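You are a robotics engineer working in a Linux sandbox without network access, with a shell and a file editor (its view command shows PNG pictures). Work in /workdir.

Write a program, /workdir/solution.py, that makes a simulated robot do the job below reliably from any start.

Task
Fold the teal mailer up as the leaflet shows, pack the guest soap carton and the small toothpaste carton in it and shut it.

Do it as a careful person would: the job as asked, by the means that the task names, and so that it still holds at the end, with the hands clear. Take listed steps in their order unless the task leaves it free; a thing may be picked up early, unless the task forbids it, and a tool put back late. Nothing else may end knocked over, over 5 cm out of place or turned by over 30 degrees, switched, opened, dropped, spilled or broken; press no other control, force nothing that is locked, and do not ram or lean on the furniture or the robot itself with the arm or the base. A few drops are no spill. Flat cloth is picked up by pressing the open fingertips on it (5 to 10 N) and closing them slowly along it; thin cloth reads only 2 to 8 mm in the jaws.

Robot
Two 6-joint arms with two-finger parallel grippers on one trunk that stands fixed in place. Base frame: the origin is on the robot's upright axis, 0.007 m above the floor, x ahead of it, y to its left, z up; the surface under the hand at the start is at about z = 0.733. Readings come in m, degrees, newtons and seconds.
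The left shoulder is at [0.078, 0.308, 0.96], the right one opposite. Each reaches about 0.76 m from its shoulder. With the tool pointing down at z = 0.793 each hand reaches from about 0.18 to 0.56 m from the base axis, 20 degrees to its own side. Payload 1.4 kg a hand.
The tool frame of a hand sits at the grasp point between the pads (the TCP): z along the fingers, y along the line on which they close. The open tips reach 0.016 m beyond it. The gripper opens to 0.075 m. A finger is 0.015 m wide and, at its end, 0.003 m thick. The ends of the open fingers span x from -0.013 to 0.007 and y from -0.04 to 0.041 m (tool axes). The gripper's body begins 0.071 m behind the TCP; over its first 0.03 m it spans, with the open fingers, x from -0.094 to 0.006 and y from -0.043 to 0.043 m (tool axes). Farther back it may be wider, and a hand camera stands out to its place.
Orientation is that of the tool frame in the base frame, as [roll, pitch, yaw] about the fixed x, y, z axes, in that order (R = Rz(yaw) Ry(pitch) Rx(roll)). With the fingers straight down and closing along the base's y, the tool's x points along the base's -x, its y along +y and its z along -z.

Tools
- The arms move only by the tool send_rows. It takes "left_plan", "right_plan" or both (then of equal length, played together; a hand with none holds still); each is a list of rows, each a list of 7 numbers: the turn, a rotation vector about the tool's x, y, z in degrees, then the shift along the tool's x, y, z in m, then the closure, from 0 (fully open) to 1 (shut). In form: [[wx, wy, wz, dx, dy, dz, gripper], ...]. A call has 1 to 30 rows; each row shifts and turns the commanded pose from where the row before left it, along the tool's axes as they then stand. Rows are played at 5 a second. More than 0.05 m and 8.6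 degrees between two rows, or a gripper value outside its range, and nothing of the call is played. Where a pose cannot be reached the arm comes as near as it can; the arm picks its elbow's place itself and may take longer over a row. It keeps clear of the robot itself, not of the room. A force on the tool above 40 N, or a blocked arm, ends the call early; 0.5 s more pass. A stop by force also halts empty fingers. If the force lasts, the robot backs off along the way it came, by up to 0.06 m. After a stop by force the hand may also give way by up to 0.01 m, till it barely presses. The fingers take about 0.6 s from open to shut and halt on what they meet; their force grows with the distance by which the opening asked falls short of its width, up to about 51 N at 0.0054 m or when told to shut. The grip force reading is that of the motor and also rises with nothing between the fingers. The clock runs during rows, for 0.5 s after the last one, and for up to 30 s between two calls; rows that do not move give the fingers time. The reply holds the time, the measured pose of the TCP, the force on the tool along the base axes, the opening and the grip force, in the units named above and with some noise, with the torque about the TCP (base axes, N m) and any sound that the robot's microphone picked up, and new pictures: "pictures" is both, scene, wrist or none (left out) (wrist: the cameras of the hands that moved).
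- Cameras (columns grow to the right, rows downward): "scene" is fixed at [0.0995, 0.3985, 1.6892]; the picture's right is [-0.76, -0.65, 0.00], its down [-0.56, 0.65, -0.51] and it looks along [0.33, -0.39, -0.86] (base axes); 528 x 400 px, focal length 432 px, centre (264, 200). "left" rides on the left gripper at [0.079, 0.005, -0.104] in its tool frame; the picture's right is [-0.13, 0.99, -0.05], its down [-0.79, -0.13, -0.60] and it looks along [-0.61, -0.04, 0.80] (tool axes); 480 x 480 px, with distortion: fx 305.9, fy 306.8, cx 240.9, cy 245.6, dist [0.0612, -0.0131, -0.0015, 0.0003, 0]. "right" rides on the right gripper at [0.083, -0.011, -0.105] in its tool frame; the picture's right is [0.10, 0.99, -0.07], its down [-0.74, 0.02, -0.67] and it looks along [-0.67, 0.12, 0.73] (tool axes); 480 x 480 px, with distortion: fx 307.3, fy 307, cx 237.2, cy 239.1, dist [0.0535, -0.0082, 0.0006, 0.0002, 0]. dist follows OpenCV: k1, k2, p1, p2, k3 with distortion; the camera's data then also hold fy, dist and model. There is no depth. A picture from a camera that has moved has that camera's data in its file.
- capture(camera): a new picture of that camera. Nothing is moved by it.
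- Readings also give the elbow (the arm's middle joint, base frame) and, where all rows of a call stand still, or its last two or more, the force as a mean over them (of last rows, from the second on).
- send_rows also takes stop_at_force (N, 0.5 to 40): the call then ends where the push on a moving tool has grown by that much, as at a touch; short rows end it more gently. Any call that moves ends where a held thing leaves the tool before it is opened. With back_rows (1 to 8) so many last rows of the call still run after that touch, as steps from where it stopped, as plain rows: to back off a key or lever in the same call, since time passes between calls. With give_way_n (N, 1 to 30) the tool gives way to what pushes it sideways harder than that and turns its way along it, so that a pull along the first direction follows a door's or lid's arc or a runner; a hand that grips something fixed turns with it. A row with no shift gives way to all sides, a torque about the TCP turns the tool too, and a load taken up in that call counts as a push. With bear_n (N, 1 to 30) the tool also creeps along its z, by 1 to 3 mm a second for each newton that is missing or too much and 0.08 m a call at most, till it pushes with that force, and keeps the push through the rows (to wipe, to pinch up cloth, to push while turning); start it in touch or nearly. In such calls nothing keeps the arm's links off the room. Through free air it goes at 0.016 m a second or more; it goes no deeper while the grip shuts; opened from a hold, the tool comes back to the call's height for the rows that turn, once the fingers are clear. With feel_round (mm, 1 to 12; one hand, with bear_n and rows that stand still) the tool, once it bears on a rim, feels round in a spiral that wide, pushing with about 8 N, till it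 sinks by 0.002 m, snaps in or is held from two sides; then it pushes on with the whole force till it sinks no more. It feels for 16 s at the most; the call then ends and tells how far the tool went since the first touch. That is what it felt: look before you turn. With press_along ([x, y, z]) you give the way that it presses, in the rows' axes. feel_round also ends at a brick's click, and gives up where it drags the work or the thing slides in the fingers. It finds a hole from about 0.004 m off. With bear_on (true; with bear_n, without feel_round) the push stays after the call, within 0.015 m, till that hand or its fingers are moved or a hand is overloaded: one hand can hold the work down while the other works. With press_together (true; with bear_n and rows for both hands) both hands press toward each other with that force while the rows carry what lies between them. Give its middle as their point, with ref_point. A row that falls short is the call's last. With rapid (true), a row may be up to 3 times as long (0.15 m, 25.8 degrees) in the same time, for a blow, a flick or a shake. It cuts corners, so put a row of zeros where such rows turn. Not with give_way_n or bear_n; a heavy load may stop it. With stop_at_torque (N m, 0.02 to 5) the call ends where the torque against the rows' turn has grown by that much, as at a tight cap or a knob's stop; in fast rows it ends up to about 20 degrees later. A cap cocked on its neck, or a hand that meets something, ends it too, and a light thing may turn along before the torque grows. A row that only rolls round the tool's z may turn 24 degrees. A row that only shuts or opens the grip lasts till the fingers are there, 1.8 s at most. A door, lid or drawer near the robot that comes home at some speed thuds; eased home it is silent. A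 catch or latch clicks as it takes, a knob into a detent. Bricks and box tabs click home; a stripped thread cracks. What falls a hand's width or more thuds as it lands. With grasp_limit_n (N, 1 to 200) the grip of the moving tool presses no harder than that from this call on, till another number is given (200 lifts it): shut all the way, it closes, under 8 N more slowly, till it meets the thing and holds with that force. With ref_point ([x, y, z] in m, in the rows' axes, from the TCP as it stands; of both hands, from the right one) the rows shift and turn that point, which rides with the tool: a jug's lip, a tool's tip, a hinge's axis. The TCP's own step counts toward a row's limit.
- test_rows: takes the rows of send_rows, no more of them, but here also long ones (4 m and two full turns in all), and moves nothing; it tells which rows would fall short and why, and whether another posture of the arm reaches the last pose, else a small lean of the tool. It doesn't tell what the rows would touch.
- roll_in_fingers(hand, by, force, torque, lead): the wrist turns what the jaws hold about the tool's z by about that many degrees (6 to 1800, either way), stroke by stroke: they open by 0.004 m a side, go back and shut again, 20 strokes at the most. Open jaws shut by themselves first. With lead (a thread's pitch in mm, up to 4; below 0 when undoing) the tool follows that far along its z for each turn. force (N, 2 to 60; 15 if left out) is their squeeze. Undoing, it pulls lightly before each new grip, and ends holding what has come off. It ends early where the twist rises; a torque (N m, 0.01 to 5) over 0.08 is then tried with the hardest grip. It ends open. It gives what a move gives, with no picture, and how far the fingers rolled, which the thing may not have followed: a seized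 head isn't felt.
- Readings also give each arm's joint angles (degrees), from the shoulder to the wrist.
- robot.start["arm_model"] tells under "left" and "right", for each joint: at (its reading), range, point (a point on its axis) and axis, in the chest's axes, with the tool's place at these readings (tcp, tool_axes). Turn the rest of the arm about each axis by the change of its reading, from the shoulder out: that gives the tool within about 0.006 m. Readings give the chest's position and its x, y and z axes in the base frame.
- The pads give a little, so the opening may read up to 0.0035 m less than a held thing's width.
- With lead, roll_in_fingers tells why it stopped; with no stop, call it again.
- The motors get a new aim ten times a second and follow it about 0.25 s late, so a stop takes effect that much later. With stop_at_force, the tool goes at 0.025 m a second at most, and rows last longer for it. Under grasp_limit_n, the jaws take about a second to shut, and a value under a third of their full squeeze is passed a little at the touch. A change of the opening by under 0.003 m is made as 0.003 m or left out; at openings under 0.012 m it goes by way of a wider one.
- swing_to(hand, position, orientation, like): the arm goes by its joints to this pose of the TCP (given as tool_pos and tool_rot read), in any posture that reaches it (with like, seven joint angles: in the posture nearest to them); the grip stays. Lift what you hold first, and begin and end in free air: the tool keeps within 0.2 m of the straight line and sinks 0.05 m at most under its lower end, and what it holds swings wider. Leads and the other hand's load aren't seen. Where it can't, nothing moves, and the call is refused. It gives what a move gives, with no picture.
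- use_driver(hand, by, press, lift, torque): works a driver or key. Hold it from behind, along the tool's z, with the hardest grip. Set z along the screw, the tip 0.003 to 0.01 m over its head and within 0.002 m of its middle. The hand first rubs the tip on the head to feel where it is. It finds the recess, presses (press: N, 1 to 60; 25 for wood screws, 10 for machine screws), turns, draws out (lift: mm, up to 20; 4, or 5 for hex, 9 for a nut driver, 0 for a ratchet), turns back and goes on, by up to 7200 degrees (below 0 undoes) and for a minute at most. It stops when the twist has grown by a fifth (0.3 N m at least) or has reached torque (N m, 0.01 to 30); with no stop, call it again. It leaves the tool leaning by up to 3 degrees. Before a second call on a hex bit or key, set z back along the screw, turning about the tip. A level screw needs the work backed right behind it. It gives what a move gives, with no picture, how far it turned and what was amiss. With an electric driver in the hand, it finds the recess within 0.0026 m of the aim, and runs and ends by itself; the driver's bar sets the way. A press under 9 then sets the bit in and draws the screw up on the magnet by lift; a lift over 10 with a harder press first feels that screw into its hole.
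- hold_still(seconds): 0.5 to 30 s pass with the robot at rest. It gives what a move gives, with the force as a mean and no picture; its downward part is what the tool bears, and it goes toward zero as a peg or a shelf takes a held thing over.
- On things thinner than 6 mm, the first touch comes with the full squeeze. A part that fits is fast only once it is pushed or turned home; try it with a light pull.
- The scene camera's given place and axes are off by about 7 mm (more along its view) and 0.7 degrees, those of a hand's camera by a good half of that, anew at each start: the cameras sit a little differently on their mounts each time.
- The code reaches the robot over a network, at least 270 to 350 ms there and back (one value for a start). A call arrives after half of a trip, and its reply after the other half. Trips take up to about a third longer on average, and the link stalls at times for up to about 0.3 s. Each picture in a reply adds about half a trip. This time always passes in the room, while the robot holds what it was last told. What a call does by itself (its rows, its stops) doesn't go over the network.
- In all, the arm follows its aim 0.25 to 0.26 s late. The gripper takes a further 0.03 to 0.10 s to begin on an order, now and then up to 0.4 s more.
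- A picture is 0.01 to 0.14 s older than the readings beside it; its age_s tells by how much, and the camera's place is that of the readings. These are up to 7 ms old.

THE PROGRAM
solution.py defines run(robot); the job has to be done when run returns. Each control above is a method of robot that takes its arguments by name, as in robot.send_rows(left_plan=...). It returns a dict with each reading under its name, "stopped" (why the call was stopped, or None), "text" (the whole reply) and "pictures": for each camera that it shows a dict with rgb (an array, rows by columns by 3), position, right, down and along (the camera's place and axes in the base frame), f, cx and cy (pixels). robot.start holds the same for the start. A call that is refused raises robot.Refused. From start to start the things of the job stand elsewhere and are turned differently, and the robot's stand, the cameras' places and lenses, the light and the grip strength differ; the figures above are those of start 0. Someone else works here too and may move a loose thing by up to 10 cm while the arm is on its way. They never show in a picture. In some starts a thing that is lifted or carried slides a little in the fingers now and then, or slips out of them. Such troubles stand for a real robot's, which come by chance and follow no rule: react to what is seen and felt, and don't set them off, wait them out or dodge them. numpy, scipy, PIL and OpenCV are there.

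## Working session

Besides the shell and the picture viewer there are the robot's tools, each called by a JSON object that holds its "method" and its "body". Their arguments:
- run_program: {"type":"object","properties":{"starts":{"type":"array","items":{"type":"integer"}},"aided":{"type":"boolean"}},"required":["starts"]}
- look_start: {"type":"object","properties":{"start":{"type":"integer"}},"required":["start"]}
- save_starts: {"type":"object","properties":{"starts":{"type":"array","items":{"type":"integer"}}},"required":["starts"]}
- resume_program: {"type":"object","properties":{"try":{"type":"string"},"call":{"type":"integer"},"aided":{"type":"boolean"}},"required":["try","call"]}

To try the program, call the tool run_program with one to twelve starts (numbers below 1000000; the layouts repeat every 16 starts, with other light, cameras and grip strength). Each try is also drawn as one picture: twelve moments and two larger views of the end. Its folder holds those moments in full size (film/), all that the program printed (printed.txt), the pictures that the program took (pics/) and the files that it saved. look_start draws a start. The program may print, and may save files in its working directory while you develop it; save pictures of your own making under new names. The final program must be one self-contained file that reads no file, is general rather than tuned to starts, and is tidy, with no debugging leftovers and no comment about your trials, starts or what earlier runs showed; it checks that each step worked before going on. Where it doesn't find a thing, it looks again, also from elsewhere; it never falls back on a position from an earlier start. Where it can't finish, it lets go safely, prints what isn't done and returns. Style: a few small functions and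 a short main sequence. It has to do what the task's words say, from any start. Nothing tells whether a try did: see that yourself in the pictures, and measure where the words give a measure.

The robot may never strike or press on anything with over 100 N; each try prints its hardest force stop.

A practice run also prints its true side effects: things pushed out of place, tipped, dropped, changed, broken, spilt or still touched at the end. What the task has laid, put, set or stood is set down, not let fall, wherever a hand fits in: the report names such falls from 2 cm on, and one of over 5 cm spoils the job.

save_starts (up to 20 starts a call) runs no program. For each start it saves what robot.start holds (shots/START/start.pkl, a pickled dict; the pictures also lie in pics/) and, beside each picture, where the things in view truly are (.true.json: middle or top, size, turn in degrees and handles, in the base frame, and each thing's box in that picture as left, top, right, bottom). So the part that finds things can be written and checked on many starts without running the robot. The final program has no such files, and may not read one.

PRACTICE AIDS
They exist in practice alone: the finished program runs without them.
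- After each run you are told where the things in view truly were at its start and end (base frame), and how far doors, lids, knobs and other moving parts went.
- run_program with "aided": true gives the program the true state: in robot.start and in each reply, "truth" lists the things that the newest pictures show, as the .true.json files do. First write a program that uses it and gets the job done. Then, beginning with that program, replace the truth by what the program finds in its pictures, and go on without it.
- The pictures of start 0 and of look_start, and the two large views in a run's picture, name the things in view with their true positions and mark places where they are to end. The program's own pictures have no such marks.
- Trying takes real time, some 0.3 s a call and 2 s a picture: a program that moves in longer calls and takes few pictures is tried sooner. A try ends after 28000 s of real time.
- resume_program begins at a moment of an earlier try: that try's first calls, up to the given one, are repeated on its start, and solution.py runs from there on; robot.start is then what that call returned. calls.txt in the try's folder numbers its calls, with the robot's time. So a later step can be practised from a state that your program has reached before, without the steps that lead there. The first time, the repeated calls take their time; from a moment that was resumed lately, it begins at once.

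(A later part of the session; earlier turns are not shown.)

```bash
cd /workdir && cat src/a_motion.py src/b_vision.py
```

```text
"""Fold the teal mailer, pack the soap and the toothpaste, and shut the lid.

Lengths are in mm and angles in degrees. A pose is a 4 x 4 matrix; a hand's pose is that of its fingertips.
The box frame sits in the middle of the mailer's floor: x to its right wall, y to its back wall, z up.
"""
import re
from collections import namedtuple
from contextlib import suppress
from itertools import product

import cv2
import numpy as np
from scipy.ndimage import map_coordinates
from scipy.optimize import least_squares
from scipy.spatial.transform import Rotation

HANDS = ('left', 'right')
CAMERAS = ('scene', *HANDS)
SIGN = {'left': -1, 'right': 1}


class Trouble(Exception):
    """A step could not be done."""


# ---------------------------------------------------------------- geometry

def unit(v):
    v = np.asarray(v, float)
    return v / np.maximum(np.linalg.norm(v, axis=-1, keepdims=True), 1e-9)


def flat_distance(points, spot):
    return np.linalg.norm((points - spot)[..., :2], axis=-1)


def cos(a):
    return np.cos(np.radians(a))


def sin(a):
    return np.sin(np.radians(a))


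def turn(rotvec):
    return cv2.Rodrigues(np.radians(np.asarray(rotvec, float)))[0]


def rotvec(rot):
    return Rotation.from_matrix(rot).as_rotvec(degrees=True)


def pose(pos=(0, 0, 0), rot=np.eye(3)):
    T = np.eye(4)
    T[:3, :3], T[:3, 3] = rot, pos
    return T


def inverse(T):
    return pose(-T[:3, 3] @ T[:3, :3], T[:3, :3].T)


def apply(T, points):
    return np.asarray(points, float) @ T[:3, :3].T + T[:3, 3]


def about(point, rot):
    return pose(point - rot @ point, rot)


def blend(A, B, t):
    return pose(A[:3, 3] + t * (B - A)[:3, 3], A[:3, :3] @ turn(t * rotvec(A[:3, :3].T @ B[:3, :3])))


def aim(heading, lean=0, roll=0):
    """Fingers down, then leaned to point toward the heading. With no roll the camera looks that way too."""
    return turn([0, 0, heading]) @ turn([0, 180 - lean, 0]) @ turn([0, 0, roll])


def lean_of(T):
    return np.degrees(np.arcsin(-T[2, 0]))


# ---------------------------------------------------------------- arm kinematics

UPPER_ARM, FOREARM, ELBOW_BEND, WRIST_LINK = 264, 252.24, 13.76, 74
WRIST_TO_TIP, TIP_TO_TCP = np.array([45, 0, 182.3]), pose([-1, 0, -16])
JOINT_LIMITS = np.array([[-140, -86, 24, -86, -86, -116], [140, 116, 173, 86, 86, 116]])
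JOINT_FRICTION = np.array([.5, 1.25, .8, .7, .8, .7])
JOINT_STIFFNESS = np.array([80, 80, 80, 10, 10, 10])
FULL_OPEN = 75
CAMERA, BODY_FRONT = (80, 0, -123), 195


def shoulder(hand):
    return np.array([60, -300 * SIGN[hand], 960])


def forward(hand, q):
    slopes = np.array([q[1], q[1] + q[2] - ELBOW_BEND, q[1] + q[2] + q[3]])
    links = np.array([UPPER_ARM, FOREARM, WRIST_LINK])
    out, up = 20 + links @ sin(slopes), links @ cos(slopes)
    rot = turn([0, 0, q[0]]) @ turn([0, slopes[2], 0]) @ turn([q[4], 0, 0]) @ turn([0, 0, q[5]])
    return pose(shoulder(hand) + [out * cos(q[0]), out * sin(q[0]), up] + rot @ WRIST_TO_TIP, rot)


def joints(hand, T):
    """The joint angles for a pose, and how many degrees are left to the nearest limit."""
    wrist = T[:3, 3] - T[:3, :3] @ WRIST_TO_TIP - shoulder(hand)
    yaw = np.arctan2(wrist[1], wrist[0])
    M = turn([0, 0, -np.degrees(yaw)]) @ T[:3, :3]
    pitch = np.arctan2(M[0, 2], M[2, 2]) % (2 * np.pi)
    out, up = np.hypot(*wrist[:2]) - 20 - WRIST_LINK * np.sin(pitch), wrist[2] - WRIST_LINK * np.cos(pitch)
    span = np.hypot(out, up)
    bend = np.arccos(np.clip((span ** 2 - UPPER_ARM ** 2 - FOREARM ** 2) / (2 * UPPER_ARM * FOREARM), -1, 1))
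    lift = np.arctan2(out, up) - np.arctan2(FOREARM * np.sin(bend), UPPER_ARM + FOREARM * np.cos(bend))
    elbow = bend + np.radians(ELBOW_BEND)
    q = np.degrees([yaw, lift, elbow, pitch - lift - elbow, -np.arcsin(np.clip(M[1, 2], -1, 1)),
                    np.arctan2(M[1, 0], M[1, 1])])
    return q, min(*(q - JOINT_LIMITS[0]), *(JOINT_LIMITS[1] - q))


def levers(hand, q):
    """How far the tips go for each joint's turn, in m a radian."""
    return np.array([(forward(hand, q + d) - forward(hand, q - d))[:3, 3] for d in np.eye(6)]) / np.radians(2000)


Stop = namedtuple('Stop', 'pose force gap speed', defaults=(np.zeros(3), None, None))


class Arms:
    """Both arms: paths of the fingertips, with the joints' offsets and friction made up for."""

    def __init__(self, robot):
        self.robot, self.reply, self.clicks = robot, robot.start, 0
        self.offset = {h: np.zeros(6) for h in HANDS}
        self.command = {h: self.reading(h) for h in HANDS}
        self.goal = dict(self.command)
        self.gap = {h: FULL_OPEN for h in HANDS}
        self.lead = {h: np.zeros(6) for h in HANDS}
        self.force = {h: np.zeros(3) for h in HANDS}

    def reading(self, hand):
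        rot = Rotation.from_euler('xyz', self.reply[hand + '_tool_rot'], degrees=True).as_matrix()
        return pose(np.array(self.reply[hand + '_tool_pos']) * 1000, rot) @ inverse(TIP_TO_TCP)

    def where(self, hand):
        return forward(hand, joints(hand, self.reading(hand))[0] + self.offset[hand])

    def width(self, hand):
        return self.reply[hand + '_gripper_width'] * 1000

    def now(self, hand):
        return Stop(self.goal[hand], self.force[hand], self.gap[hand])

    def correct(self, hand, offset):
        self.goal[hand] = forward(hand, joints(hand, self.goal[hand])[0] + offset - self.offset[hand])
        self.offset[hand] = offset

    def swing(self, hand, T):
        """Set the command outright to a pose given as the motors read it."""
        tcp = T @ TIP_TO_TCP
        angles = Rotation.from_matrix(tcp[:3, :3]).as_euler('xyz', degrees=True)
        self.reply = self.robot.swing_to(hand=hand, position=(tcp[:3, 3] / 1000).tolist(), orientation=angles.tolist())
        self.begin_at(hand, T)

    def begin_at(self, hand, T):
        self.command[hand], self.lead[hand], self.force[hand] = T, np.zeros(6), np.zeros(3)
        self.goal[hand] = forward(hand, joints(hand, T)[0] + self.offset[hand])

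    def within_reach(self, hand, T):
        """The pose, turned a little about the fingertips if it would take a joint past its limit."""
        q, (low, high) = joints(hand, T)[0], JOINT_LIMITS + self.offset[hand]
        if np.allclose(forward(hand, q.clip(low, high)), T, atol=1e-3):
            return T

        def miss(angles):
            error = inverse(T) @ forward(hand, angles)
            return np.r_[4 * error[:3, 3], rotvec(error[:3, :3])]

        nearest = least_squares(miss, q.clip(low, high), bounds=(low, high), ftol=1e-3)
        if np.linalg.norm(nearest.fun) > 15:
            raise Trouble(f'a place is out of the {hand} hand\'s reach')
        return forward(hand, nearest.x)

    def step(self, hand, stop):
        """The TCP's step that takes the hand on to a stop: each joint's command leads by its friction and its load."""
        q, room = joints(hand, stop.pose)
        self.lead[hand] = np.clip(self.lead[hand] + (q - joints(hand, self.goal[hand])[0]) / .1, -1, 1)
        load = np.degrees(levers(hand, q) @ stop.force / JOINT_STIFFNESS) if stop.force.any() else 0
        command = forward(hand, q - self.offset[hand] + self.lead[hand] * JOINT_FRICTION + load)
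        step = inverse(self.command[hand] @ TIP_TO_TCP) @ command @ TIP_TO_TCP
        self.goal[hand], self.command[hand], self.force[hand], self.gap[hand] = stop.pose, command, stop.force, stop.gap
        return step

    def send(self, moments, **options):
        """Play the first of some moments, each with a stop for every hand that moves. Returns those left to play."""
        plans, ends = {h + '_plan': [] for h in moments[0]}, []
        for moment in moments[:24]:
            steps = {h: self.step(h, stop) for h, stop in moment.items()}
            n = int(max(max(np.linalg.norm(rotvec(T[:3, :3])) / 8, np.linalg.norm(T[:3, 3]) / 48) for T in steps.values())) + 1
            for hand, T in steps.items():
                spin, closure = rotvec(T[:3, :3]) / n, 1 - self.gap[hand] / FULL_OPEN
                plans[hand + '_plan'] += [np.r_[spin, T[:3, 3] @ turn(spin * k) / n / 1000, closure].round(7).tolist() for k in range(n)]
            ends.append(len(plans[hand + '_plan']))
        self.reply = self.robot.send_rows(pictures='none', **plans, **options)
        self.clicks += self.reply['text'].count('click')
        stopped = self.reply['stopped'] or ''
        if not stopped and 'short' not in self.reply['text']:
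            return moments[24:]
        idle = {hand: self.now(hand) for hand in HANDS}
        for hand in HANDS:
            self.begin_at(hand, self.reading(hand))
        if 'left the tool' not in stopped:
            raise Trouble(f'a move ended early: {stopped}')
        played = np.searchsorted(ends, int(re.search(r'row (\d+)', stopped)[1]))
        return [idle | moment for moment in moments[played:]]

    def move(self, paths, speed=100, rest=1, **options):
        """Lead the hands through their lists of stops together, at so many mm a second."""
        moments = [{h: self.now(h) for h in paths}]
        for i in range(max(map(len, paths.values()))):
            legs = {h: (moments[-1][h], path[min(i, len(path) - 1)]) for h, path in paths.items()}
            n = max(max(np.linalg.norm((b.pose - a.pose)[:3, 3]) * 5 / (b.speed or speed),
                        np.linalg.norm(rotvec(a.pose[:3, :3].T @ b.pose[:3, :3])) / 4 + np.linalg.norm(b.force - a.force) / 3, 1)
                    for a, b in legs.values())
            for t in np.linspace(0, 1, int(np.ceil(n)) + 1)[1:]:
                moments.append({h: Stop(self.within_reach(h, blend(a.pose, b.pose, t)), a.force + t * (b.force - a.force),
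                                        a.gap if b.gap is None else a.gap + t * (b.gap - a.gap)) for h, (a, b) in legs.items()})
        moments = moments[1:] + moments[-1:] * rest
        while moments:
            moments = self.send(moments, **options)

    def squeeze(self, hand, force):
        self.move({hand: [Stop(self.goal[hand], gap=0)]}, rest=6, grasp_limit_n=force)


# ---------------------------------------------------------------- the mailer's shape

Panel = namedtuple('Panel', 'parent hinge axis outline')
HALF_BOARD = 1.5


def mirrored(points):
    return [(-x, y) for x, y in points[::-1]]


def mailer_panels():
    """The panels of the flat blank. Names that end in + lie on its right, those in - on its left."""
    panels = {}
    for name, parent, y, half in [
            ('floor', None, 0, [(93, -56.6), (93, 56.6)]),
            ('front', 'floor', -56.6, [(3.5, -109.7), (7.8, -113.5), (9, -118), (89.7, -118), (89.7, -56.6)]),
            ('back', 'floor', 56.6, [(89.7, 56.6), (89.7, 119.9)]),
            ('lid', 'back', 119.9, [(82.3, 119.9), (82.3, 229.5)]),
            ('flap', 'lid', 229.5, [(78, 229.5), (77, 267), (74, 277), (67, 284), (57, 286.5)])]:
        panels[name] = Panel(parent, np.array([0, y, 0]), np.array([np.sign(y), 0, 0]), half + mirrored(half))
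    for side, sign, flip in ('+', 1, list), ('-', -1, mirrored):
        for name, parent, x, outline in [
                ('outer', 'floor', 93, [(93, -58), (156.3, -58), (156.3, 58), (93, 58)]),
                ('top', 'outer' + side, 156.3, [(156.3, -53.5), (163, -53.5), (163, 53.5), (156.3, 53.5)]),
                ('inner', 'top' + side, 163, [(163, -53.5), (225, -50.5), (225, 50.5), (163, 53.5)]),
                ('front ear', 'front', 89.7,
                 [(89.7, -117), (119, -115), (143.5, -99), (143.5, -63), (140, -60), (89.7, -60)]),
                ('back ear', 'back', 89.7, [(89.7, 60), (140, 60), (143.5, 63), (143.5, 99), (119, 115), (89.7, 117)]),
                ('wing', 'lid', 82.3,
                 [(82.3, 123), (96, 125), (110, 134), (124, 149), (137, 170), (137, 204), (82.3, 223)])]:
            panels[name + side] = Panel(parent, np.array([sign * x, 0, 0]), np.array([0, -sign, 0]), flip(outline))
    return panels


PANELS = mailer_panels()
NAMES = list(PANELS)


def draw_blank():
    """Which panel lies where on the flat blank, in half millimetres round the floor's middle; -1 for none."""
    chart = np.full((1281, 1281), -1, np.int16)
    for i, panel in enumerate(PANELS.values()):
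        cv2.fillPoly(chart, [np.int32(np.round(np.array(panel.outline) * 2 + 640))], i)
    return chart


BLANK = draw_blank()


def panel_at(points):
    cells = np.clip(np.round(points[..., :2] * 2 + 640), 0, 1280).astype(int)
    return BLANK[cells[..., 1], cells[..., 0]]


def rim_points():
    """Points along all the panels' edges: their panel, their place and the way out of the panel."""
    found = []
    for i, panel in enumerate(PANELS.values()):
        corners = np.c_[panel.outline, np.zeros(len(panel.outline))]
        for a, b in zip(corners, np.roll(corners, -1, 0)):
            n = int(np.linalg.norm(b - a) / 5)
            found += [(i, a + (b - a) * (k + .5) / n, unit(np.cross(b - a, [0, 0, 1]))) for k in range(n)]
    return map(np.array, zip(*found))


RIM_PANEL, RIM, RIM_OUT = rim_points()
RIM_CUT = panel_at(RIM + RIM_OUT * 1.2) < 0
FACE = np.array([p for p in np.mgrid[-216:217:24, -110:280:24, :1].reshape(3, -1).T if panel_at(p) >= 0])


def panel_poses(box, angles):
    """For each panel, the pose that takes it from the flat blank to its place."""
    poses = [box]
    for panel, angle in zip(list(PANELS.values())[1:], angles):
        poses.append(poses[NAMES.index(panel.parent)] @ about(panel.hinge, turn(panel.axis * angle)))
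    return np.array(poses)


def place(poses, points):
    return np.einsum('nij,nj->ni', poses[:, :3, :3], points) + poses[:, :3, 3]


def first_hit(poses, eye, points, skip):
    """At what share of the way from the eye to each point the first panel other than skip is met."""
    nearest = np.full(len(points), np.inf)
    for i, T in enumerate(poses):
        start, ends = apply(inverse(T), eye), apply(inverse(T), points)
        share = start[2] / (start[2] - ends[:, 2] + 1e-9)
        met = (share > 0) & (skip != i) & (panel_at(start + (ends - start) * share[:, None]) == i)
        nearest[met] = np.minimum(nearest, share)[met]
    return nearest


# ---------------------------------------------------------------- pictures

def arm_balls(hand, T, gap):
    """Balls (x, y, z, radius) that cover a hand and its arm."""
    balls = [(*CAMERA, 19), (45, 0, -125, 9), (15, 0, -127, 9), (-45, 0, -135, 38), (-45, 0, -180, 40)]
    for side in 1, -1:
        balls += [(x, side * (gap / 2 + y), z, r) for x, y, z, r in
                  [(0, 2, -4, 7), (-4, 3, -15, 12), (-11, 6, -32, 19), (-12, 12, -58, 24), (-52, 8, -62, 26)]]
        balls += [(-15, side * 24, -92, 28), (-72, side * 24, -90, 28)]
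    q = joints(hand, T)[0]
    out, up = np.array([cos(q[0]), sin(q[0]), 0]), np.array([0, 0, 1])
    elbow = shoulder(hand) + (20 + UPPER_ARM * sin(q[1])) * out + UPPER_ARM * cos(q[1]) * up
    wrist = pose(apply(T, -WRIST_TO_TIP), turn([0, 0, q[0]]) @ turn([0, q[1:4].sum(), 0]))
    links = [apply(wrist, [-65, 0, 0]), *np.linspace(apply(wrist, [0, 0, -WRIST_LINK]), elbow + 40 * up, 6),
< truncated lines 345-401 >
...era's pose on its hand, corrected by where the picture shows the fingertips."""
    points, along = [], []
    for side in 1, -1:
        corners = np.array([(-24.8, 0, -23), (-6.5, 0, 0), (5, 0, 0), (5, 2.7, 0), (5.3, 6.6, -23)])
        corners = (corners + [0, gap / 2, 0]) * [1, side, 1]
        for a, b, n in zip(corners, corners[1:], (6, 2, 3, 8)):
            points += list(np.linspace(a, b, n + 2)[1:-1])
            along += [(b - a) * side / 100] * n
    points, given, shift = np.array(points), inverse(tips) @ view.camera, np.zeros(3)
    for reach in 20, 14, 8, 4, 3:
        pixels = view.pixels(points + shift, given)
        normals = unit(view.pixels(points + shift + along, given) - pixels) @ [[0, -1], [1, 0]]
        steps = np.arange(-reach - 1, reach + 1.1, .25)
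        grey = sample(view.green, pixels[:, None] + normals[:, None] * steps[:, None])
        seen = pixels + normals * steps[4:-4][(grey[:, 8:] - grey[:, :-8]).argmax(1), None]
        shift = least_squares(lambda s: np.r_[((view.pixels(points + s, given) - seen) * normals).sum(1), s / 4],
                              shift, loss='cauchy', f_scale=max(.7, reach / 4)).x
    return pose(-shift) @ given


class Tracker:
    """A Kalman filter over the mailer's pose and creases and the errors of the arms and of the scene camera."""

    BOX, CREASES, SCENE = slice(0, 6), slice(6, 22), slice(22, 28)
    ZERO, PLAY = {'left': slice(28, 34), 'right': slice(34, 40)}, {'left': slice(40, 46), 'right': slice(46, 52)}
    PLAY_SIZE = np.array([.15, .2, .2, .4, .4, .4])

    def __init__(self, arms):
        self.arms = arms
        self.x = np.r_[400, 0, 740, 0, 0, -90, np.zeros(46)]
        self.cov = np.diag(np.r_[12, 12, 8, .01, .01, 3, np.full(16, .05), [.7] * 3, 6, 6, 10,
                                 np.full(12, 1.6), self.PLAY_SIZE, self.PLAY_SIZE] ** 2)
        self.mount = {}

    @staticmethod
    def box_of(x):
        return pose(x[:3], turn([0, 0, x[5]]) @ turn([x[3], x[4], 0]))

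    @property
    def box(self):
        return self.box_of(self.x)

    def angle(self, name):
        return self.x[5 + NAMES.index(name)]

    @property
    def poses(self):
        return panel_poses(self.box, self.x[self.CREASES])

    def panel(self, name):
        return self.poses[NAMES.index(name)]

    def reset(self, index, value, doubt):
        self.cov[index], self.cov[:, index] = 0, 0
        index = np.arange(len(self.x))[index]
        self.x[index], self.cov[index, index] = value, np.square(doubt)

    def expect(self, name, angle, doubt):
        """Take a crease to be at an angle; with no doubt it is fixed there."""
        self.reset(5 + NAMES.index(name), angle, doubt + .05)

    def loosen(self, shift, swivel, creases=0):
        """Allow for the mailer having slid, and its loose creases having moved."""
        doubt = np.r_[shift, shift, 0, 0, 0, swivel, creases * (self.cov.diagonal()[self.CREASES] > .003), np.zeros(30)]
        self.cov += np.diag(doubt ** 2)

    def shoot(self, name):
        arms = self.arms
        view = View(name, arms.robot.capture(camera=name)['pictures'][name])
        view.given = view.camera
        view.joints = {h: joints(h, arms.reading(h))[0] for h in HANDS}
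        view.gaps = {h: arms.width(h) for h in HANDS}
        if name in HANDS and name not in self.mount:
            self.mount[name] = camera_mount(view, arms.reading(name), arms.width(name))
        view.camera = self.camera_of(view, self.x)
        return view

    def hand_of(self, view, hand, x):
        return forward(hand, view.joints[hand] + x[self.ZERO[hand]] + x[self.PLAY[hand]])

    def camera_of(self, view, x):
        if view.name == 'scene':
            return view.given @ pose(x[self.SCENE][3:], turn(x[self.SCENE][:3]))
        return self.hand_of(view, view.name, x) @ self.mount[view.name]

    def balls(self, view):
        return np.vstack([arm_balls(h, self.hand_of(view, h, self.x), view.gaps[h])[3 * (h == view.name):] for h in HANDS])

    def unhidden(self, view, points):
        """Which points no arm hides."""
        balls, eye = self.balls(view), view.camera[:3, 3]
        rays, centres = points - eye, balls[:, :3] - eye
        share = np.clip(rays @ centres.T / (rays ** 2).sum(1)[:, None], 0, 1)
        return (np.linalg.norm(rays[:, None] * share[..., None] - centres, axis=-1) > balls[:, 3]).all(1)

    def edges(self, view, x):
        """The rim points that should show as edges: their numbers, places on the blank, pixels and normals."""
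        view.camera, poses = self.camera_of(view, x), panel_poses(self.box_of(x), x[self.CREASES])
        eye, own = view.camera[:3, 3], poses[RIM_PANEL]
        to_eye = unit(np.einsum('nji,nj->ni', own[:, :3, :3], eye - place(own, RIM)))
        flat = RIM + np.sign(to_eye) * [0, 0, HALF_BOARD]
        points, cut_shows = place(own, flat), (to_eye * RIM_OUT).sum(1)
        pixels, scale = view.pixels(points), view.lens['f'] / np.linalg.norm(points - eye, axis=1)
        along = unit(view.pixels(place(own, flat + np.cross([0, 0, 1], RIM_OUT))) - pixels)
        normals = along @ [[0, 1], [-1, 0]] * np.sign(to_eye[:, 2:])
        beside = np.c_[normals, np.zeros(len(RIM))] @ view.camera[:3, :3].T * (2 + 2 / scale)[:, None]
        keep = view.shows(pixels) & self.unhidden(view, points) & (abs(to_eye[:, 2]) * scale > .12)
        keep &= np.minimum(first_hit(poses, eye, points, RIM_PANEL), first_hit(poses, eye, points - beside, RIM_PANEL)) > .995
        keep &= np.isinf(first_hit(poses, eye, points + beside, RIM_PANEL)) | RIM_CUT & (cut_shows * scale > .3)
        return np.flatnonzero(keep), flat[keep], pixels[keep], normals[keep]

    def support(self, views, x, name=None):
        """How many of the edge points, of one panel or of all, the pictures confirm, and how many they should."""
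        found = due = 0
        for view in views:
            index, _, pixels, normals = self.edges(view, x)
            own = np.full(len(index), True) if name is None else RIM_PANEL[index] == NAMES.index(name)
            found += np.isfinite(teal_edges(view, pixels[own], normals[own], 2)).sum()
            due += own.sum()
        return found, due

    def fit(self, views):
        """Match the edges over and over, each time in a narrower band."""
        x, prior = self.x.copy(), np.linalg.inv(self.cov)
        for band in 3, 2, 1.3, .8, .5, .3, .15, 0, 0:
            found = [self.edges(view, x) for view in views]

            def across(state):
                poses = panel_poses(self.box_of(state), state[self.CREASES])
                return np.concatenate([(v.pixels(place(poses[RIM_PANEL[i]], flat), self.camera_of(v, state)) * n).sum(1)
                                       for v, (i, flat, _, n) in zip(views, found)])

            slopes = (np.array([across(x + d) for d in np.eye(len(x)) / 100]) - across(x)).T * 100
            doubt = np.sqrt((slopes @ self.cov * slopes).sum(1))
            reach = 3 + band * np.minimum(doubt, 16)
            parts = np.split(reach, np.cumsum([len(f[0]) for f in found]))
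            away = np.concatenate([teal_edges(v, f[2], f[3], r) for v, f, r in zip(views, found, parts) if len(r)] + [[]])
            seen = np.isfinite(away)
            slopes, away, scale, step = slopes[seen], away[seen], reach[seen] / 4, np.zeros(len(x))
            for _ in range(4):
                weights = .25 / (scale ** 2 + (away - slopes @ step) ** 2) * np.maximum(scale, 1)
                information = prior + slopes.T * weights @ slopes
                step = np.linalg.solve(information, slopes.T @ (weights * away) + prior @ (self.x - x))
            x += step
        return x, np.linalg.inv(information)

    def evidence(self, view):
        """For each pixel: 1 where it is teal, 0 where an arm may hide the mailer, else -1."""
        bare = np.float32(~view.teal)
        for *centre, radius in self.balls(view):
            depth = apply(inverse(view.camera), centre)[2]
            if depth > 2 * radius:
                cv2.circle(bare, np.int32(view.pixels(centre)), int(view.lens['f'] * radius / depth), 0, -1)
        return view.teal - bare

    def guess(self, box, angles):
        return panel_poses(box, [angles.get(name, self.angle(name)) for name in NAMES[1:]])

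    def choose(self, options, *cameras):
        """Which of several sets of panel poses best matches the mailer's outline in new pictures; in doubt, the last."""
        scores = np.linspace(0, 400, len(options))
        for view in map(self.shoot, cameras):
            evidence = self.evidence(view)
            scores += [(evidence * view.outline(poses)).sum() for poses in options]
        return int(scores.argmax())

    def gauge(self, name, angles):
        """Take a crease to be near that one of some angles which its outline shows."""
        self.expect(name, angles[self.choose([self.guess(self.box, {name: a}) for a in angles], *HANDS)], 6)

    def search(self, span, swivel, *cameras):
        """Find the mailer anew: where, near its last place, its panels best cover the pictures' teal."""
        shape = place(panel_poses(np.eye(4), self.x[self.CREASES])[panel_at(FACE)], FACE)
        spots = self.x[:3] + np.mgrid[-span:span:10, -span:span:10, :1].reshape(3, -1).T
        headings = self.x[5] + np.arange(-swivel, swivel, 5)
        scores = np.zeros((len(headings), len(spots)))
        for view in map(self.shoot, cameras):
            evidence = cv2.blur(self.evidence(view), (9, 9))
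            for row, heading in zip(scores, headings):
                pixels = view.pixels(spots[:, None] + shape @ turn([0, 0, heading]).T)
                row += cv2.remap(evidence, np.float32(pixels), None, cv2.INTER_NEAREST).mean(1)
        i, k = np.unravel_index(scores.argmax(), scores.shape)
        self.reset([0, 1, 5], [*spots[k, :2], (headings[i] + 180) % 360 - 180], [10, 10, 3])

    def look(self, *cameras):
        """Take pictures and fit the state to them. Tells whether they bear it out; if not, it is left as it was."""
        for hand in set(cameras) & set(HANDS):
            self.reset(self.PLAY[hand], 0, self.PLAY_SIZE * (1 + np.linalg.norm(self.arms.force[hand]) / 10))
        self.views = [self.shoot(name) for name in cameras]
        x, cov = self.fit(self.views)
        found, due = self.support(self.views, x)
        if found < .55 * due + 5:
            return False
        self.x, self.cov = x, cov
        for hand in HANDS:
            if not self.arms.force[hand].any():
                self.arms.correct(hand, x[self.ZERO[hand]] + x[self.PLAY[hand]])
        return True


# ---------------------------------------------------------------- the table and the cartons

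Carton = namedtuple('Carton', 'name length width tint')
SOAP, TOOTHPASTE = Carton('soap', 78, 50, (5.8, -7.8, 2)), Carton('toothpaste', 105, 28, (-8, 6.5, 1.5))
CELL = 2.5
GRID = np.moveaxis(np.mgrid[130:730:CELL, -800:800:CELL, :1][..., 0], 0, -1)


def disc(radius):
    return cv2.getStructuringElement(cv2.MORPH_ELLIPSE, (int(radius / CELL) * 2 + 1,) * 2)


def mean_over(image, shape):
    return cv2.filter2D(np.float32(image), -1, np.float32(shape / shape.sum()))


class TableMap:
    """A hand's picture laid out on the table: how each cell's colour differs from the table's, and its edges."""

    def __init__(self, eyes, hand):
        view = eyes.shoot(hand)
        self.level = eyes.x[2] - HALF_BOARD
        low, high = (np.float32(view.pixels(GRID + [0, 0, self.level + height])) for height in (1, 19))
        coarse = GRID[2::4, 2::4] + [0, 0, self.level + 19]
        points = coarse.reshape(-1, 3)
        free = eyes.unhidden(view, points) & np.isinf(first_hit(eyes.poses, view.camera[:3, 3], points, -1))
        free = np.kron(free.reshape(coarse.shape[:2]), np.ones((4, 4), bool)) & view.shows(high)
        self.known = cv2.erode(np.uint8(free), disc(5)) > 0
        light = np.log(cv2.GaussianBlur(view.rgb, (0, 0), 1.2) + 8)
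        low, high = (cv2.remap(light, pixels, None, cv2.INTER_LINEAR, borderMode=cv2.BORDER_REPLICATE) for pixels in (low, high))
        self.rough = (cv2.morphologyEx(high, cv2.MORPH_GRADIENT, disc(3)).max(2) > .09) & self.known
        bare = self.known & (cv2.dilate(np.uint8(self.rough), disc(8)) == 0)
        self.colour = np.array([low, high]) - (np.median(high[bare], 0) if bare.any() else 0)
        self.bare = bare & (abs(self.colour[1]).max(2) < .6)
        weight = self.bare[..., None].repeat(3, 2)
        self.colour -= mean_over(self.colour[1] * weight, disc(110)) / (mean_over(weight, disc(110)) + 1e-3)
        self.grain = np.degrees(np.arctan2(*np.gradient(high.sum(2))[::-1]))

    def match(self, carton):
        """Score, heading and place of the best printed patch of a carton's size and tint with bare table round it."""
        x, y = np.mgrid[-95:96:CELL, -95:96:CELL]
        ring = abs(np.hypot(x, y) - 83) < 12
        clutter = 1 - mean_over(self.bare, ring) / (mean_over(self.known, ring) + .03)
        blank = np.interp(mean_over(self.rough, disc(22)), [0, .2], [.5, 0])
        bright = np.interp(self.colour.max(-1), [-.8, -.4], [0, 1]) * self.known
        foot, top = np.interp(self.colour @ carton.tint, [.1, .8, 5, 7], [0, 1, 1, -1]) * bright
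        solid = np.minimum(abs(foot), abs(top))
        best = (-np.inf,)
        for heading in range(-90, 90, 5):
            out = np.maximum(abs(x * cos(heading) + y * sin(heading)) - carton.length / 2,
                             abs(y * cos(heading) - x * sin(heading)) - carton.width / 2)
            inside, rim = np.clip(.5 - out / 4, 0, 1), np.clip(2 - abs(out - 7) / 3, 0, 1)
            square = .7 * self.rough * (1 + cos(4 * (self.grain - heading)))
            score = mean_over(top + solid + square, inside) / 2 - mean_over(solid, rim) - clutter - blank
            best = max(best, (score.max(), heading, *GRID.reshape(-1, 3)[score.argmax(), :2]))
        return best


def find_carton(maps, carton):
    """The carton's pose on the table by the map that shows it best, or None."""
    score, heading, x, y = max(table.match(carton) for table in maps)
    return pose([x, y, maps[0].level], turn([0, 0, heading])) if score > .45 else None


def bench_top(maps, middle):
    """The bare part of the bench: in each map, the smooth patch that most overlaps what is known to be bench."""
    top = np.zeros(GRID.shape[:2], bool)
    for table in 2 * maps:
        _, patches = cv2.connectedComponents(np.uint8(table.bare))
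        votes = np.bincount(patches[table.bare & (top | (abs(GRID - middle)[..., :2] < [60, 330]).all(-1))], minlength=1)
        if votes.max() > 500:
            top |= patches == votes.argmax()
    return top


def free_spot(bare, allowed, wish):
    """The allowed spot nearest to the wished one that has bare bench all round."""
    cost = flat_distance(GRID, wish) - 3000 * mean_over(bare, disc(60)) * allowed
    return GRID.reshape(-1, 3)[cost.argmin()] + [0, 0, wish[2]]
```

```bash
cd /workdir && cat src/c_1base.py src/c_2cartons.py src/c_3walls.py
```

```text
# ---------------------------------------------------------------- the job

OTHER = {'left': 'right', 'right': 'left'}
SIDE = {'left': '-', 'right': '+'}
UP = np.array([0, 0, 1.])
BENCH = turn([0, 0, -90])
BLANK_MIDDLE = np.array([0, 50, 0])
BLANK_AHEAD, TRAY_AHEAD, SHOULDER_PLATE, WALL_LINE = 406, 425, 170, -22
GENTLE_GRIP = 8

# Where the hands first look at the blank from: out to the side, ahead, height, heading, lean and roll.
SURVEY = [(190, -50, 160, 20, 0, 0), (170, 0, 90, 70, 20, 0), (150, -20, 70, 90, 30, 80)]

# Where the left hand looks over the bench from (the right one mirrors it): x, y, heading, lean and sideways tilt.
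LOOKOUTS = [(430, 170, 90, -15, -20), (280, 170, 45, 15, 0), (280, 320, 45, 15, 0), (380, 400, 45, 30, 0), (280, 400, 45, 0, 20)]

# The way of the jaws at a side wall: x and z of the inner fingertip, the hand's lean and the gap.
ROLL_OVER = [(65, 113, 33, 0), (53, 100, 20, 36), (47, 85, 10, 68), (44, 67, 6, 68), (44, 49, 2, 63),
             (49, 32, 0, 52), (59, 22, 0, 39), (68, 20, 0, 28)]


def blade(hand, lean, tilt=0):
    """Pointing across from the hand's own side, one finger over the other, the camera toward the robot."""
    return turn([tilt, 0, 0]) @ aim(90 + 90 * SIGN[hand], lean, 90 * SIGN[hand])


def fork(hand, lean, tilt=0):
    """Pointing across from the hand's own side, the fingers side by side, the camera under the hand."""
    return turn([tilt, 0, 0]) @ aim(90 + 90 * SIGN[hand], lean)


def arc(radius, angle):
    return radius * np.array([cos(angle), 0, sin(angle)])


class Job:
    def __init__(self, robot):
        self.arms = Arms(robot)
        self.eyes = Tracker(self.arms)
        self.ahead, self.bare, self.laden, self.cartons = None, None, None, {}

    @property
    def frame(self):
        """The box frame, turned by quarters so that x points to the robot's right."""
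        return self.eyes.box @ pose(rot=turn([0, 0, -90 * round(self.eyes.x[5] / 90 + 1)]))

    def at(self, point, rot, force=(0, 0, 0), gap=None, speed=None):
        frame = self.frame
        return Stop(frame @ pose(point, rot), frame[:3, :3] @ force, gap, speed)

    def press(self, point, rot, force):
        return [self.at(point + 25 * UP, rot, gap=0), self.at(point - 2 * UP, rot, speed=40), self.at(point, rot, -force * UP)]

    def stand_back(self, *hands):
        self.arms.move({h: [Stop(pose([325, -390 * SIGN[h], 930], aim(0)))] for h in hands}, speed=200, rest=2)

    def see(self, *cameras):
        """Look; where the mailer is not as expected, search for it."""
        if not (self.eyes.look(*cameras) or self.eyes.look(*CAMERAS)):
            self.eyes.search(130, 45, *CAMERAS)
            if not self.eyes.look(*CAMERAS):
                raise Trouble('the mailer is not to be seen as it should be')

    def watch(self, *hands):
        """Bring hands to where their cameras have the whole mailer in view."""
        middle = pose([max(self.eyes.x[0], 380), 0, self.eyes.x[2]], BENCH)
        self.arms.move({h: [Stop(middle @ pose([190 * SIGN[h], -60, 120], aim(90 + 55 * SIGN[h], 35)), gap=60)] for h in hands},
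                       speed=150, rest=2)
        self.eyes.loosen(6, 3, 3)

    def view(self):
        self.watch(*HANDS)
        self.see(*CAMERAS)

    def require(self, low, high, *names):
        """Check that the last pictures showed these panels folded to between two angles."""
        for name in names:
            found, due = self.eyes.support(self.eyes.views, self.eyes.x, name)
            if found < .3 * due - 2 or not low < self.eyes.angle(name) < high:
                raise Trouble(f'the {name} panel has not stayed folded')

    def survey(self):
        for hand in HANDS:
            self.arms.swing(hand, self.arms.reading(hand))
        self.stand_back(*HANDS)
        self.eyes.search(360, 180, 'scene')
        middle = pose(np.clip(self.eyes.x[:3], [380, -70, 0], [420, 70, 1000]), BENCH)
        for i, (out, ahead, height, heading, lean, roll) in enumerate(SURVEY):
            self.arms.move({h: [Stop(middle @ pose([out * s, ahead, height], aim(90 + heading * s, lean, roll * s)))]
                            for h, s in SIGN.items()}, speed=150, rest=2)
            if i == 0:
                self.eyes.search(300, 180, *CAMERAS)
            self.eyes.look(*CAMERAS)
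        self.see(*CAMERAS)
        self.ahead = np.clip(apply(self.eyes.box, BLANK_MIDDLE)[0] - 20, 345, 410)

    def fold(self, hand, name, keys, force, limit=8):
        """Push a panel round its crease, as hard as it takes, and tell whether the finger got there.

        A key holds the crease's angle, the spot of the blank that is pushed, and the hand's turn.
        """
        arms, eyes, crease = self.arms, self.eyes, PANELS[name]
        angles, poses = [key[0] for key in keys], [pose(*key[1:]) for key in keys]
        angle = angles[0]
        for _ in range(30):
            target = min(angle + 17, angles[-1])
            index, share = divmod(np.interp(target, angles, range(len(keys))) * .9999, 1)
            tips = blend(poses[int(index)], poses[int(index) + 1], share)
            eyes.expect(name, target, 5)
            panel = eyes.panel(name)
            goal = pose(apply(panel, tips[:3, 3]), (self.frame @ tips)[:3, :3])
            arms.move({hand: [Stop(goal, force * panel[:3, 2])]}, speed=60, rest=0)
            behind = (goal - arms.where(hand))[:3, 3] @ panel[:3, 2]
            angle = target - np.degrees(behind / np.linalg.norm(np.cross(tips[:3, 3] - crease.hinge, crease.axis)))
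            force = max(force + .08 * behind, 0)
            if angle > angles[-1] - 5 or force > limit:
                break
        eyes.expect(name, angle, 5)
        return angle > angles[-1] - 20 and np.linalg.norm((goal - arms.where(hand))[:3, 3]) < 20

    # ------------------------------------------------------------ the cartons

    def scan(self):
        """Look over both ends of the bench for the cartons and for bare table."""
        maps = []
        for x, y, heading, lean, tilt in LOOKOUTS:
            self.arms.move({h: [Stop(pose([x, -y * s, 980], turn([-tilt * s, 0, 0]) @ aim(-heading * s, lean)), gap=0)]
                            for h, s in SIGN.items()}, speed=200, rest=2)
            maps += [TableMap(self.eyes, hand) for hand in HANDS]
        self.stand_back(*HANDS)
        maps += [TableMap(self.eyes, hand) for hand in HANDS]
        self.bare = bench_top(maps, self.eyes.x[:3])
        self.cartons = {carton: find_carton(maps, carton) for carton in (SOAP, TOOTHPASTE)}

    def grip_for(self, hand, spot):
        """The most upright grip across a carton that the arm reaches, and a pose near it that has the carton in view."""
        grips = []
        for heading, lean, tilt in product((0, 180), (0, 15, 30, 40), (0, 10, -10, 20, -20)):
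            grip = spot @ pose(7 * UP, turn([tilt, 0, 0]) @ aim(heading, lean))
            camera = inverse(spot) @ pose(70 * UP) @ grip @ self.eyes.mount[hand]
            ray = camera[:3, :3] @ [0, -.33, 1]
            watch = pose(70 * UP + (ray[0] / ray[2] * (camera[2, 3] - 19) - camera[0, 3]) * spot[:3, 0]) @ grip
            room = min(joints(hand, T)[1] for T in (grip, watch))
            if room > 2 and apply(watch, CAMERA)[0] > BODY_FRONT:
                grips.append((lean + 2 * abs(tilt) + abs(joints(hand, grip)[0][5]) / 8, grip, watch))
        if not grips:
            raise Trouble('a carton is out of reach')
        return min(grips, key=lambda found: found[0])[1:]

    def pick(self, carton):
        """Take a carton in the jaws of the nearer hand, and tell which that is."""
        arms = self.arms
        for _ in range(8):
            if self.cartons[carton] is None:
                self.scan()
                continue
            spot = self.cartons[carton]
            hand = HANDS[int(spot[1, 3] < 0)]
            watch = self.grip_for(hand, spot)[1]
            arms.move({hand: [Stop(watch, gap=FULL_OPEN)]}, speed=150, rest=3)
            seen = self.cartons[carton] = find_carton([TableMap(self.eyes, hand)], carton)
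            if seen is None or np.linalg.norm((seen - spot)[:3, 3]) > 15 or abs(seen[:3, 0] @ spot[:3, 1]) > sin(16):
                continue
            grip = self.grip_for(hand, seen)[0]
            arms.move({hand: [Stop(pose(30 * UP) @ grip), Stop(grip, speed=60)]}, rest=2)
            arms.squeeze(hand, GENTLE_GRIP)
            if self.holds(hand, carton):
                self.laden = hand
                return hand
            arms.move({hand: [Stop(grip, gap=FULL_OPEN)]}, rest=3, grasp_limit_n=200)
            arms.move({hand: [Stop(pose(50 * UP) @ grip)]})
        raise Trouble(f'the {carton.name} cannot be picked up')

    def holds(self, hand, carton):
        return 14 < self.arms.width(hand) < carton.width + 9

    def set_down(self, hand, carton, path, play):
        """Carry a carton along a path and let it go at the end. Tells whether it was still in the jaws."""
        arms = self.arms
        for T in path:
            arms.move({hand: [Stop(T)]}, speed=40 if T is path[-1] else 100)
            held = self.holds(hand, carton)
            if not held:
                break
        arms.move({hand: [Stop(T, gap=min(arms.width(hand) + play, FULL_OPEN))]}, rest=3, grasp_limit_n=200)
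        self.cartons[carton], self.laden = None, None
        arms.move({hand: [Stop(path[-2])]}, speed=60, rest=2)
        return held

    def in_the_way(self, points):
        """Where a carton would be hit by the blank or by the hands."""
        x, y = points[..., 0], points[..., 1]
        return (np.hypot(x - self.ahead, y) < 310) | (abs(y) < 405) & (x < 555)

    def make_room(self):
        """Set the cartons aside where they lie in the way."""
        self.scan()
        for carton in 3 * (SOAP, TOOTHPASTE):
            if self.cartons[carton] is not None and not self.in_the_way(self.cartons[carton][:3, 3]):
                continue
            hand = self.pick(carton)
            grip, level = self.arms.goal[hand], self.cartons[carton][2, 3]
            allowed = ~self.in_the_way(GRID) & (flat_distance(GRID, shoulder(hand)) < 520) & (abs(GRID[..., 1]) < 425)
            self.bare |= flat_distance(GRID, grip[:3, 3]) < 55
            spot = free_spot(self.bare, allowed, [self.ahead + 60, -400 * SIGN[hand], level])
            end = pose(spot + 6 * UP, BENCH @ fork(hand, lean_of(grip)))
            halfway = pose((grip + end)[:3, 3] / 2 + 15 * UP, aim(0, lean_of(grip)))
            halfway[0, 3] = min(halfway[0, 3], 500)
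            if self.set_down(hand, carton, [pose(14 * UP) @ grip, halfway, pose(15 * UP) @ end, end], 30):
                self.cartons[carton] = pose(spot, BENCH)
                self.bare &= flat_distance(GRID, spot) > 60
            self.arms.move({hand: [Stop(pose(50 * UP) @ end)]})
            self.stand_back(hand)

    def find_inside(self, hand, y):
        """Look into the mailer: how far to the right of the middle a carton lies along a line of its floor, or None."""
        self.arms.move({hand: [self.at([15 * SIGN[hand], -28, 140], fork(hand, 0, 10), gap=FULL_OPEN)]}, rest=2)
        self.eyes.loosen(3, 1.5)
        self.eyes.look(hand)
        view, points = self.eyes.views[0], np.mgrid[-80:81:2, y - 10:y + 11:2, 20:21].T[0]
        pixels = view.pixels(apply(self.frame, points))
        pale = sample(view.rgb[..., 0] * ~view.teal, pixels).mean(0)
        covered = points[0, (pale > .35 * pale.max()) & (sample(view.teal, pixels).mean(0) < .6), 0]
        return np.percentile(covered, [4, 96]).mean() if len(covered) > 15 else None

    def settle(self, hand, carton, path, y):
        """Shift a packed carton to the middle, clear of where the wings come down. Tells whether it lies inside."""
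        arms, gap, (above, low) = self.arms, self.arms.gap[hand], path[-2:]
        for _ in range(3):
            offset = self.find_inside(hand, y)
            if offset is None or abs(offset) + carton.length / 2 < 60:
                break
            shift = pose(offset / 2 * self.frame[:3, 0])
            arms.move({hand: [Stop(shift @ above, gap=gap + 5), Stop(shift @ low, speed=40)]}, rest=2)
            arms.squeeze(hand, GENTLE_GRIP)
            self.set_down(hand, carton, [pose(8 * UP) @ low, inverse(shift) @ blend(low, above, .15), inverse(shift) @ low], 7)
            arms.move({hand: [Stop(above)]})
        return offset is not None

    def pack(self, carton):
        """Lay the soap along the back wall, or the toothpaste along the front wall."""
        arms = self.arms
        for _ in range(4):
            self.stand_back(*HANDS)
            hand = self.pick(carton)
            grip, s = arms.goal[hand], SIGN[hand]
            lean = lean_of(grip)
            y, tilt = (51 - arms.width(hand) / 2, 22) if carton is SOAP else (-22, 3)
            self.watch(OTHER[hand])
            arms.move({hand: [Stop(pose(14 * UP) @ grip), self.at([320 * s, 0, 22], aim(90 + 30 * s, lean)),
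                              self.at([200 * s, -15, 26], fork(hand, lean, 12))]}, rest=2)
            self.see(*CAMERAS)
            low = 9 + sin(tilt) * carton.width / 2
            path = [self.frame @ pose([x, y - 1.6 * tilt, low + 75], fork(hand, lean, max(tilt, 12))) for x in (180 * s, 0)]
            path.append(self.frame @ pose([0, y, low], fork(hand, lean, tilt)))
            self.set_down(hand, carton, path, 7)
            packed = self.settle(hand, carton, path, y)
            arms.move({hand: [Stop(path[0])]}, speed=150)
            if packed:
                return
        raise Trouble(f'the {carton.name} keeps slipping out')

    # ------------------------------------------------------------ the front and back walls

    def drag(self, spots, target, angle):
        """Press on the flat blank at spots round its middle, and slide that to the target while it turns."""
        arms, eyes, middle = self.arms, self.eyes, apply(self.eyes.box, BLANK_MIDDLE)

        def stop(hand, t, height, force=0, speed=None):
            point, ahead = (middle + u * (target - middle) + turn([0, 0, (u - .6) * angle]) @ spots[hand] for u in (t, t + .01))
            rot = BENCH @ blade(hand, 20, max(point[0] - 470, 0) / 5)
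            return Stop(pose(point + height * UP, rot), force * (unit(ahead - point) / 2 - UP), 0, speed)

        arms.move({h: [stop(h, 0, 60), stop(h, 0, 15), stop(h, 0, -1, 0, 40),
                       *(stop(h, t, -1, 6, 60) for t in np.linspace(0, 1.2, 6)), stop(h, 1.2, -1), stop(h, 1.2, 90)]
                   for h in spots}, speed=150, rest=2)
        eyes.x[:3] = target - turn([0, 0, angle]) @ (middle - eyes.x[:3])
        eyes.x[5] += angle
        eyes.search(120, 44, *CAMERAS)
        self.see(*CAMERAS)

    def lay_out(self):
        """Bring the blank before the robot, its front toward the right hand and its lid toward the left."""
        eyes = self.eyes
        for slack in range(10):
            middle, angle = apply(eyes.box, BLANK_MIDDLE), -eyes.x[5]
            way = [self.ahead if abs(angle) > 50 else BLANK_AHEAD, 10, middle[2]] - middle
            under_robot = apply(eyes.box, [-225, -50, 0])[0] < SHOULDER_PLATE - slack
            if np.linalg.norm(way) > 90:
                nearer = HANDS[int(middle[1] < 0)]
                self.stand_back(OTHER[nearer])
                self.drag({nearer: np.zeros(3)}, middle + way, 0)
            elif np.linalg.norm(way) > 20 + slack or abs(angle) > 12 or under_robot:
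                self.drag({h: [0, -105 * SIGN[h], 0] for h in HANDS}, middle + way + 5 * unit(way), np.clip(1.2 * angle, -58, 58))
            else:
                return
        raise Trouble('the blank does not slide into place')

    def finger(self, hand, point, lean=50, force=0, speed=None):
        """Shut jaws on the line along which the walls are pushed."""
        return self.at(np.add(point, [0, WALL_LINE, 0]), blade(hand, lean), -force * UP, 0, speed)

    def lift_front(self):
        """Slide a finger under the raised front edge and lift the floor by it. Tells whether it has come along."""
        arms, eyes, hinge = self.arms, self.eyes, np.array([-56.6, 0, 0])
        arms.move({'right': [self.finger('right', [150, 0, 75], speed=100), self.finger('right', [135, 0, 1]),
                             self.finger('right', [113, 0, 1])]}, speed=50)
        edge = (inverse(self.frame) @ arms.where('right'))[0, 3] - hinge[0]
        path = (8, edge - 5), (20, edge - 5), (35, 161), (50, 153), (60, 150)
        arms.move({'right': [self.finger('right', hinge + arc(radius, angle)) for angle, radius in path]}, speed=50, rest=6)
        lifted = eyes.guess(eyes.box @ about(PANELS['back'].hinge, turn([-55, 0, 0])), {'back': 55})
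        return eyes.choose([eyes.poses, lifted], *CAMERAS) == 1

    def pry(self):
        """Hold the back wall down, lift the front edge by friction and get a finger under it. Tells whether it is."""
        arms, eyes, hinge = self.arms, self.eyes, np.array([-56.6, 0, 0])

        def pad(point, lean, force=(0, 0, 0), speed=None):
            rot = blade('right', lean)
            return self.at(point + 20 * rot[:, 1] + [0, WALL_LINE, 0], rot, force, 40, speed)

        arms.move({'left': self.press([-72, WALL_LINE, 0], blade('left', 35), 18), 'right': [pad([126, 0, 25], 10)]})
        eyes.loosen(3, 1)
        self.see('right', 'scene')
        arms.move({'right': [pad([124, 0, -4], 10, speed=20), pad([118, 0, -4], 10, arc(-4, 0), 15),
                             *(pad(hinge + arc(172, a), 10 - a / 2, arc(-min(4 + a / 2, 8), a - min(a / 2, 4)), 6 if a < 5 else 35)
                               for a in (1, 4, 10, 18, 26, 34, 42))]}, rest=5)
        arms.move({'right': [pad([125, 0, 150], 0)]}, speed=60)
        under = self.lift_front() or self.lift_front()
        arms.move({'right': [self.finger('right', hinge + arc(160, 30)), self.finger('right', [100, 0, 22])]})
        arms.move({'left': [self.finger('left', spot, 35) for spot in ([-72, 0, 0], [-72, 0, 45], [-18, 0, 50])]})
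        return under

    def fold_walls(self):
        """Push the front wall and then the back wall far over, so that they spring back to upright."""
        arms, eyes, hinge = self.arms, self.eyes, np.array([-56.6, -WALL_LINE, 0])
        for _ in range(4):
            self.lay_out()
            if self.pry():
                break
            self.view()
        else:
            raise Trouble('the blank cannot be lifted off the table')
        arms.move({'left': self.press([-18, WALL_LINE, 0], blade('left', 35), 18)}, speed=40)
        rot = blade('right', 50)
        self.fold('right', 'front', [(20, [WALL_LINE, -105, 0], rot), (140, [WALL_LINE, -103, 0], rot)], 2.5)
        arms.move({'right': [self.finger('right', [22, 0, 16], 51, 6), self.finger('right', [26, 0, 5], 53, 10)]}, speed=40)
        arms.move({'left': [self.finger('left', [-18, 0, 0], 35), self.finger('left', [-18, 0, 60], 25),
                            *(self.finger('left', hinge + [x, 0, z], lean) for x, z, lean in ((-93, 150, 25), (-253, 150, 30), (-253, 40, 45))),
                            *(self.finger('left', hinge + arc(r, 180 - a), 45) for a, r in ((12, 222), (35, 215), (55, 190), (75, 130), (80, 56)))]},
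                  speed=150)
        rot = blade('left', 45)
        self.fold('left', 'back', [(80, [0, 110, 0], rot), (148, [0, 108, 0], rot)], 2.5)
        arms.robot.hold_still(seconds=2)
        arms.move({'left': [self.finger('left', hinge + [x, 0, 60]) for x in (-3, -73)]}, speed=60)
        arms.move({'right': [self.finger('right', spot) for spot in ([26, 0, 8], [40, 0, 45], [130, 0, 60])]}, speed=60, rest=5)
        eyes.expect('front', 86, 6)
        eyes.expect('back', 80, 6)
        for name in NAMES:
            if 'ear' in name or name in ('lid', 'flap'):
                eyes.expect(name, *((-5, 6) if 'ear' in name else (0, 2)))
        eyes.loosen(5, 1)
        self.view()
        self.require(65, 105, 'front', 'back')

    def carry(self, ahead, heading):
        """Take the mailer by its front wall and slide it to the middle of the bench, turned to the heading."""
        arms, eyes = self.arms, self.eyes
        hand, roll = HANDS[int(eyes.x[5] > -90)], -90 if -90 < eyes.x[5] < -45 else 90

        def stop(box, height, gap):
            return Stop(box @ pose([35 * SIGN[hand], -57, height], aim(90, 0, roll)), gap=gap)

        arms.move({hand: [stop(eyes.box, 100, 50)]}, speed=150, rest=2)
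        self.see(hand)
        start = eyes.box
        eyes.x[[0, 1, 5]] = ahead, 0, heading
        arms.move({hand: [stop(start, 90, 50), stop(start, 38, 50)]})
        arms.squeeze(hand, 15)
        arms.move({hand: [stop(blend(start, eyes.box, t), 38, 0) for t in (.25, .5, .75, 1)]}, speed=60)
        arms.move({hand: [stop(eyes.box, 38, 30)]}, rest=2)
        arms.move({hand: [stop(eyes.box, 100, 30)]}, grasp_limit_n=200)
        eyes.loosen(3, 3)
        self.view()

    def centre(self):
        """Bring the mailer to face the robot from the middle of the bench, unless it does."""
        for _ in range(4):
            if flat_distance(self.eyes.x[:2], [TRAY_AHEAD, 0]) < 30 and abs(self.eyes.x[5] + 90) < 10:
                return
            self.carry(TRAY_AHEAD, -90)
        raise Trouble('the mailer does not slide into place')

    def face_robot(self):
        self.carry(385, -62)
        self.centre()
```

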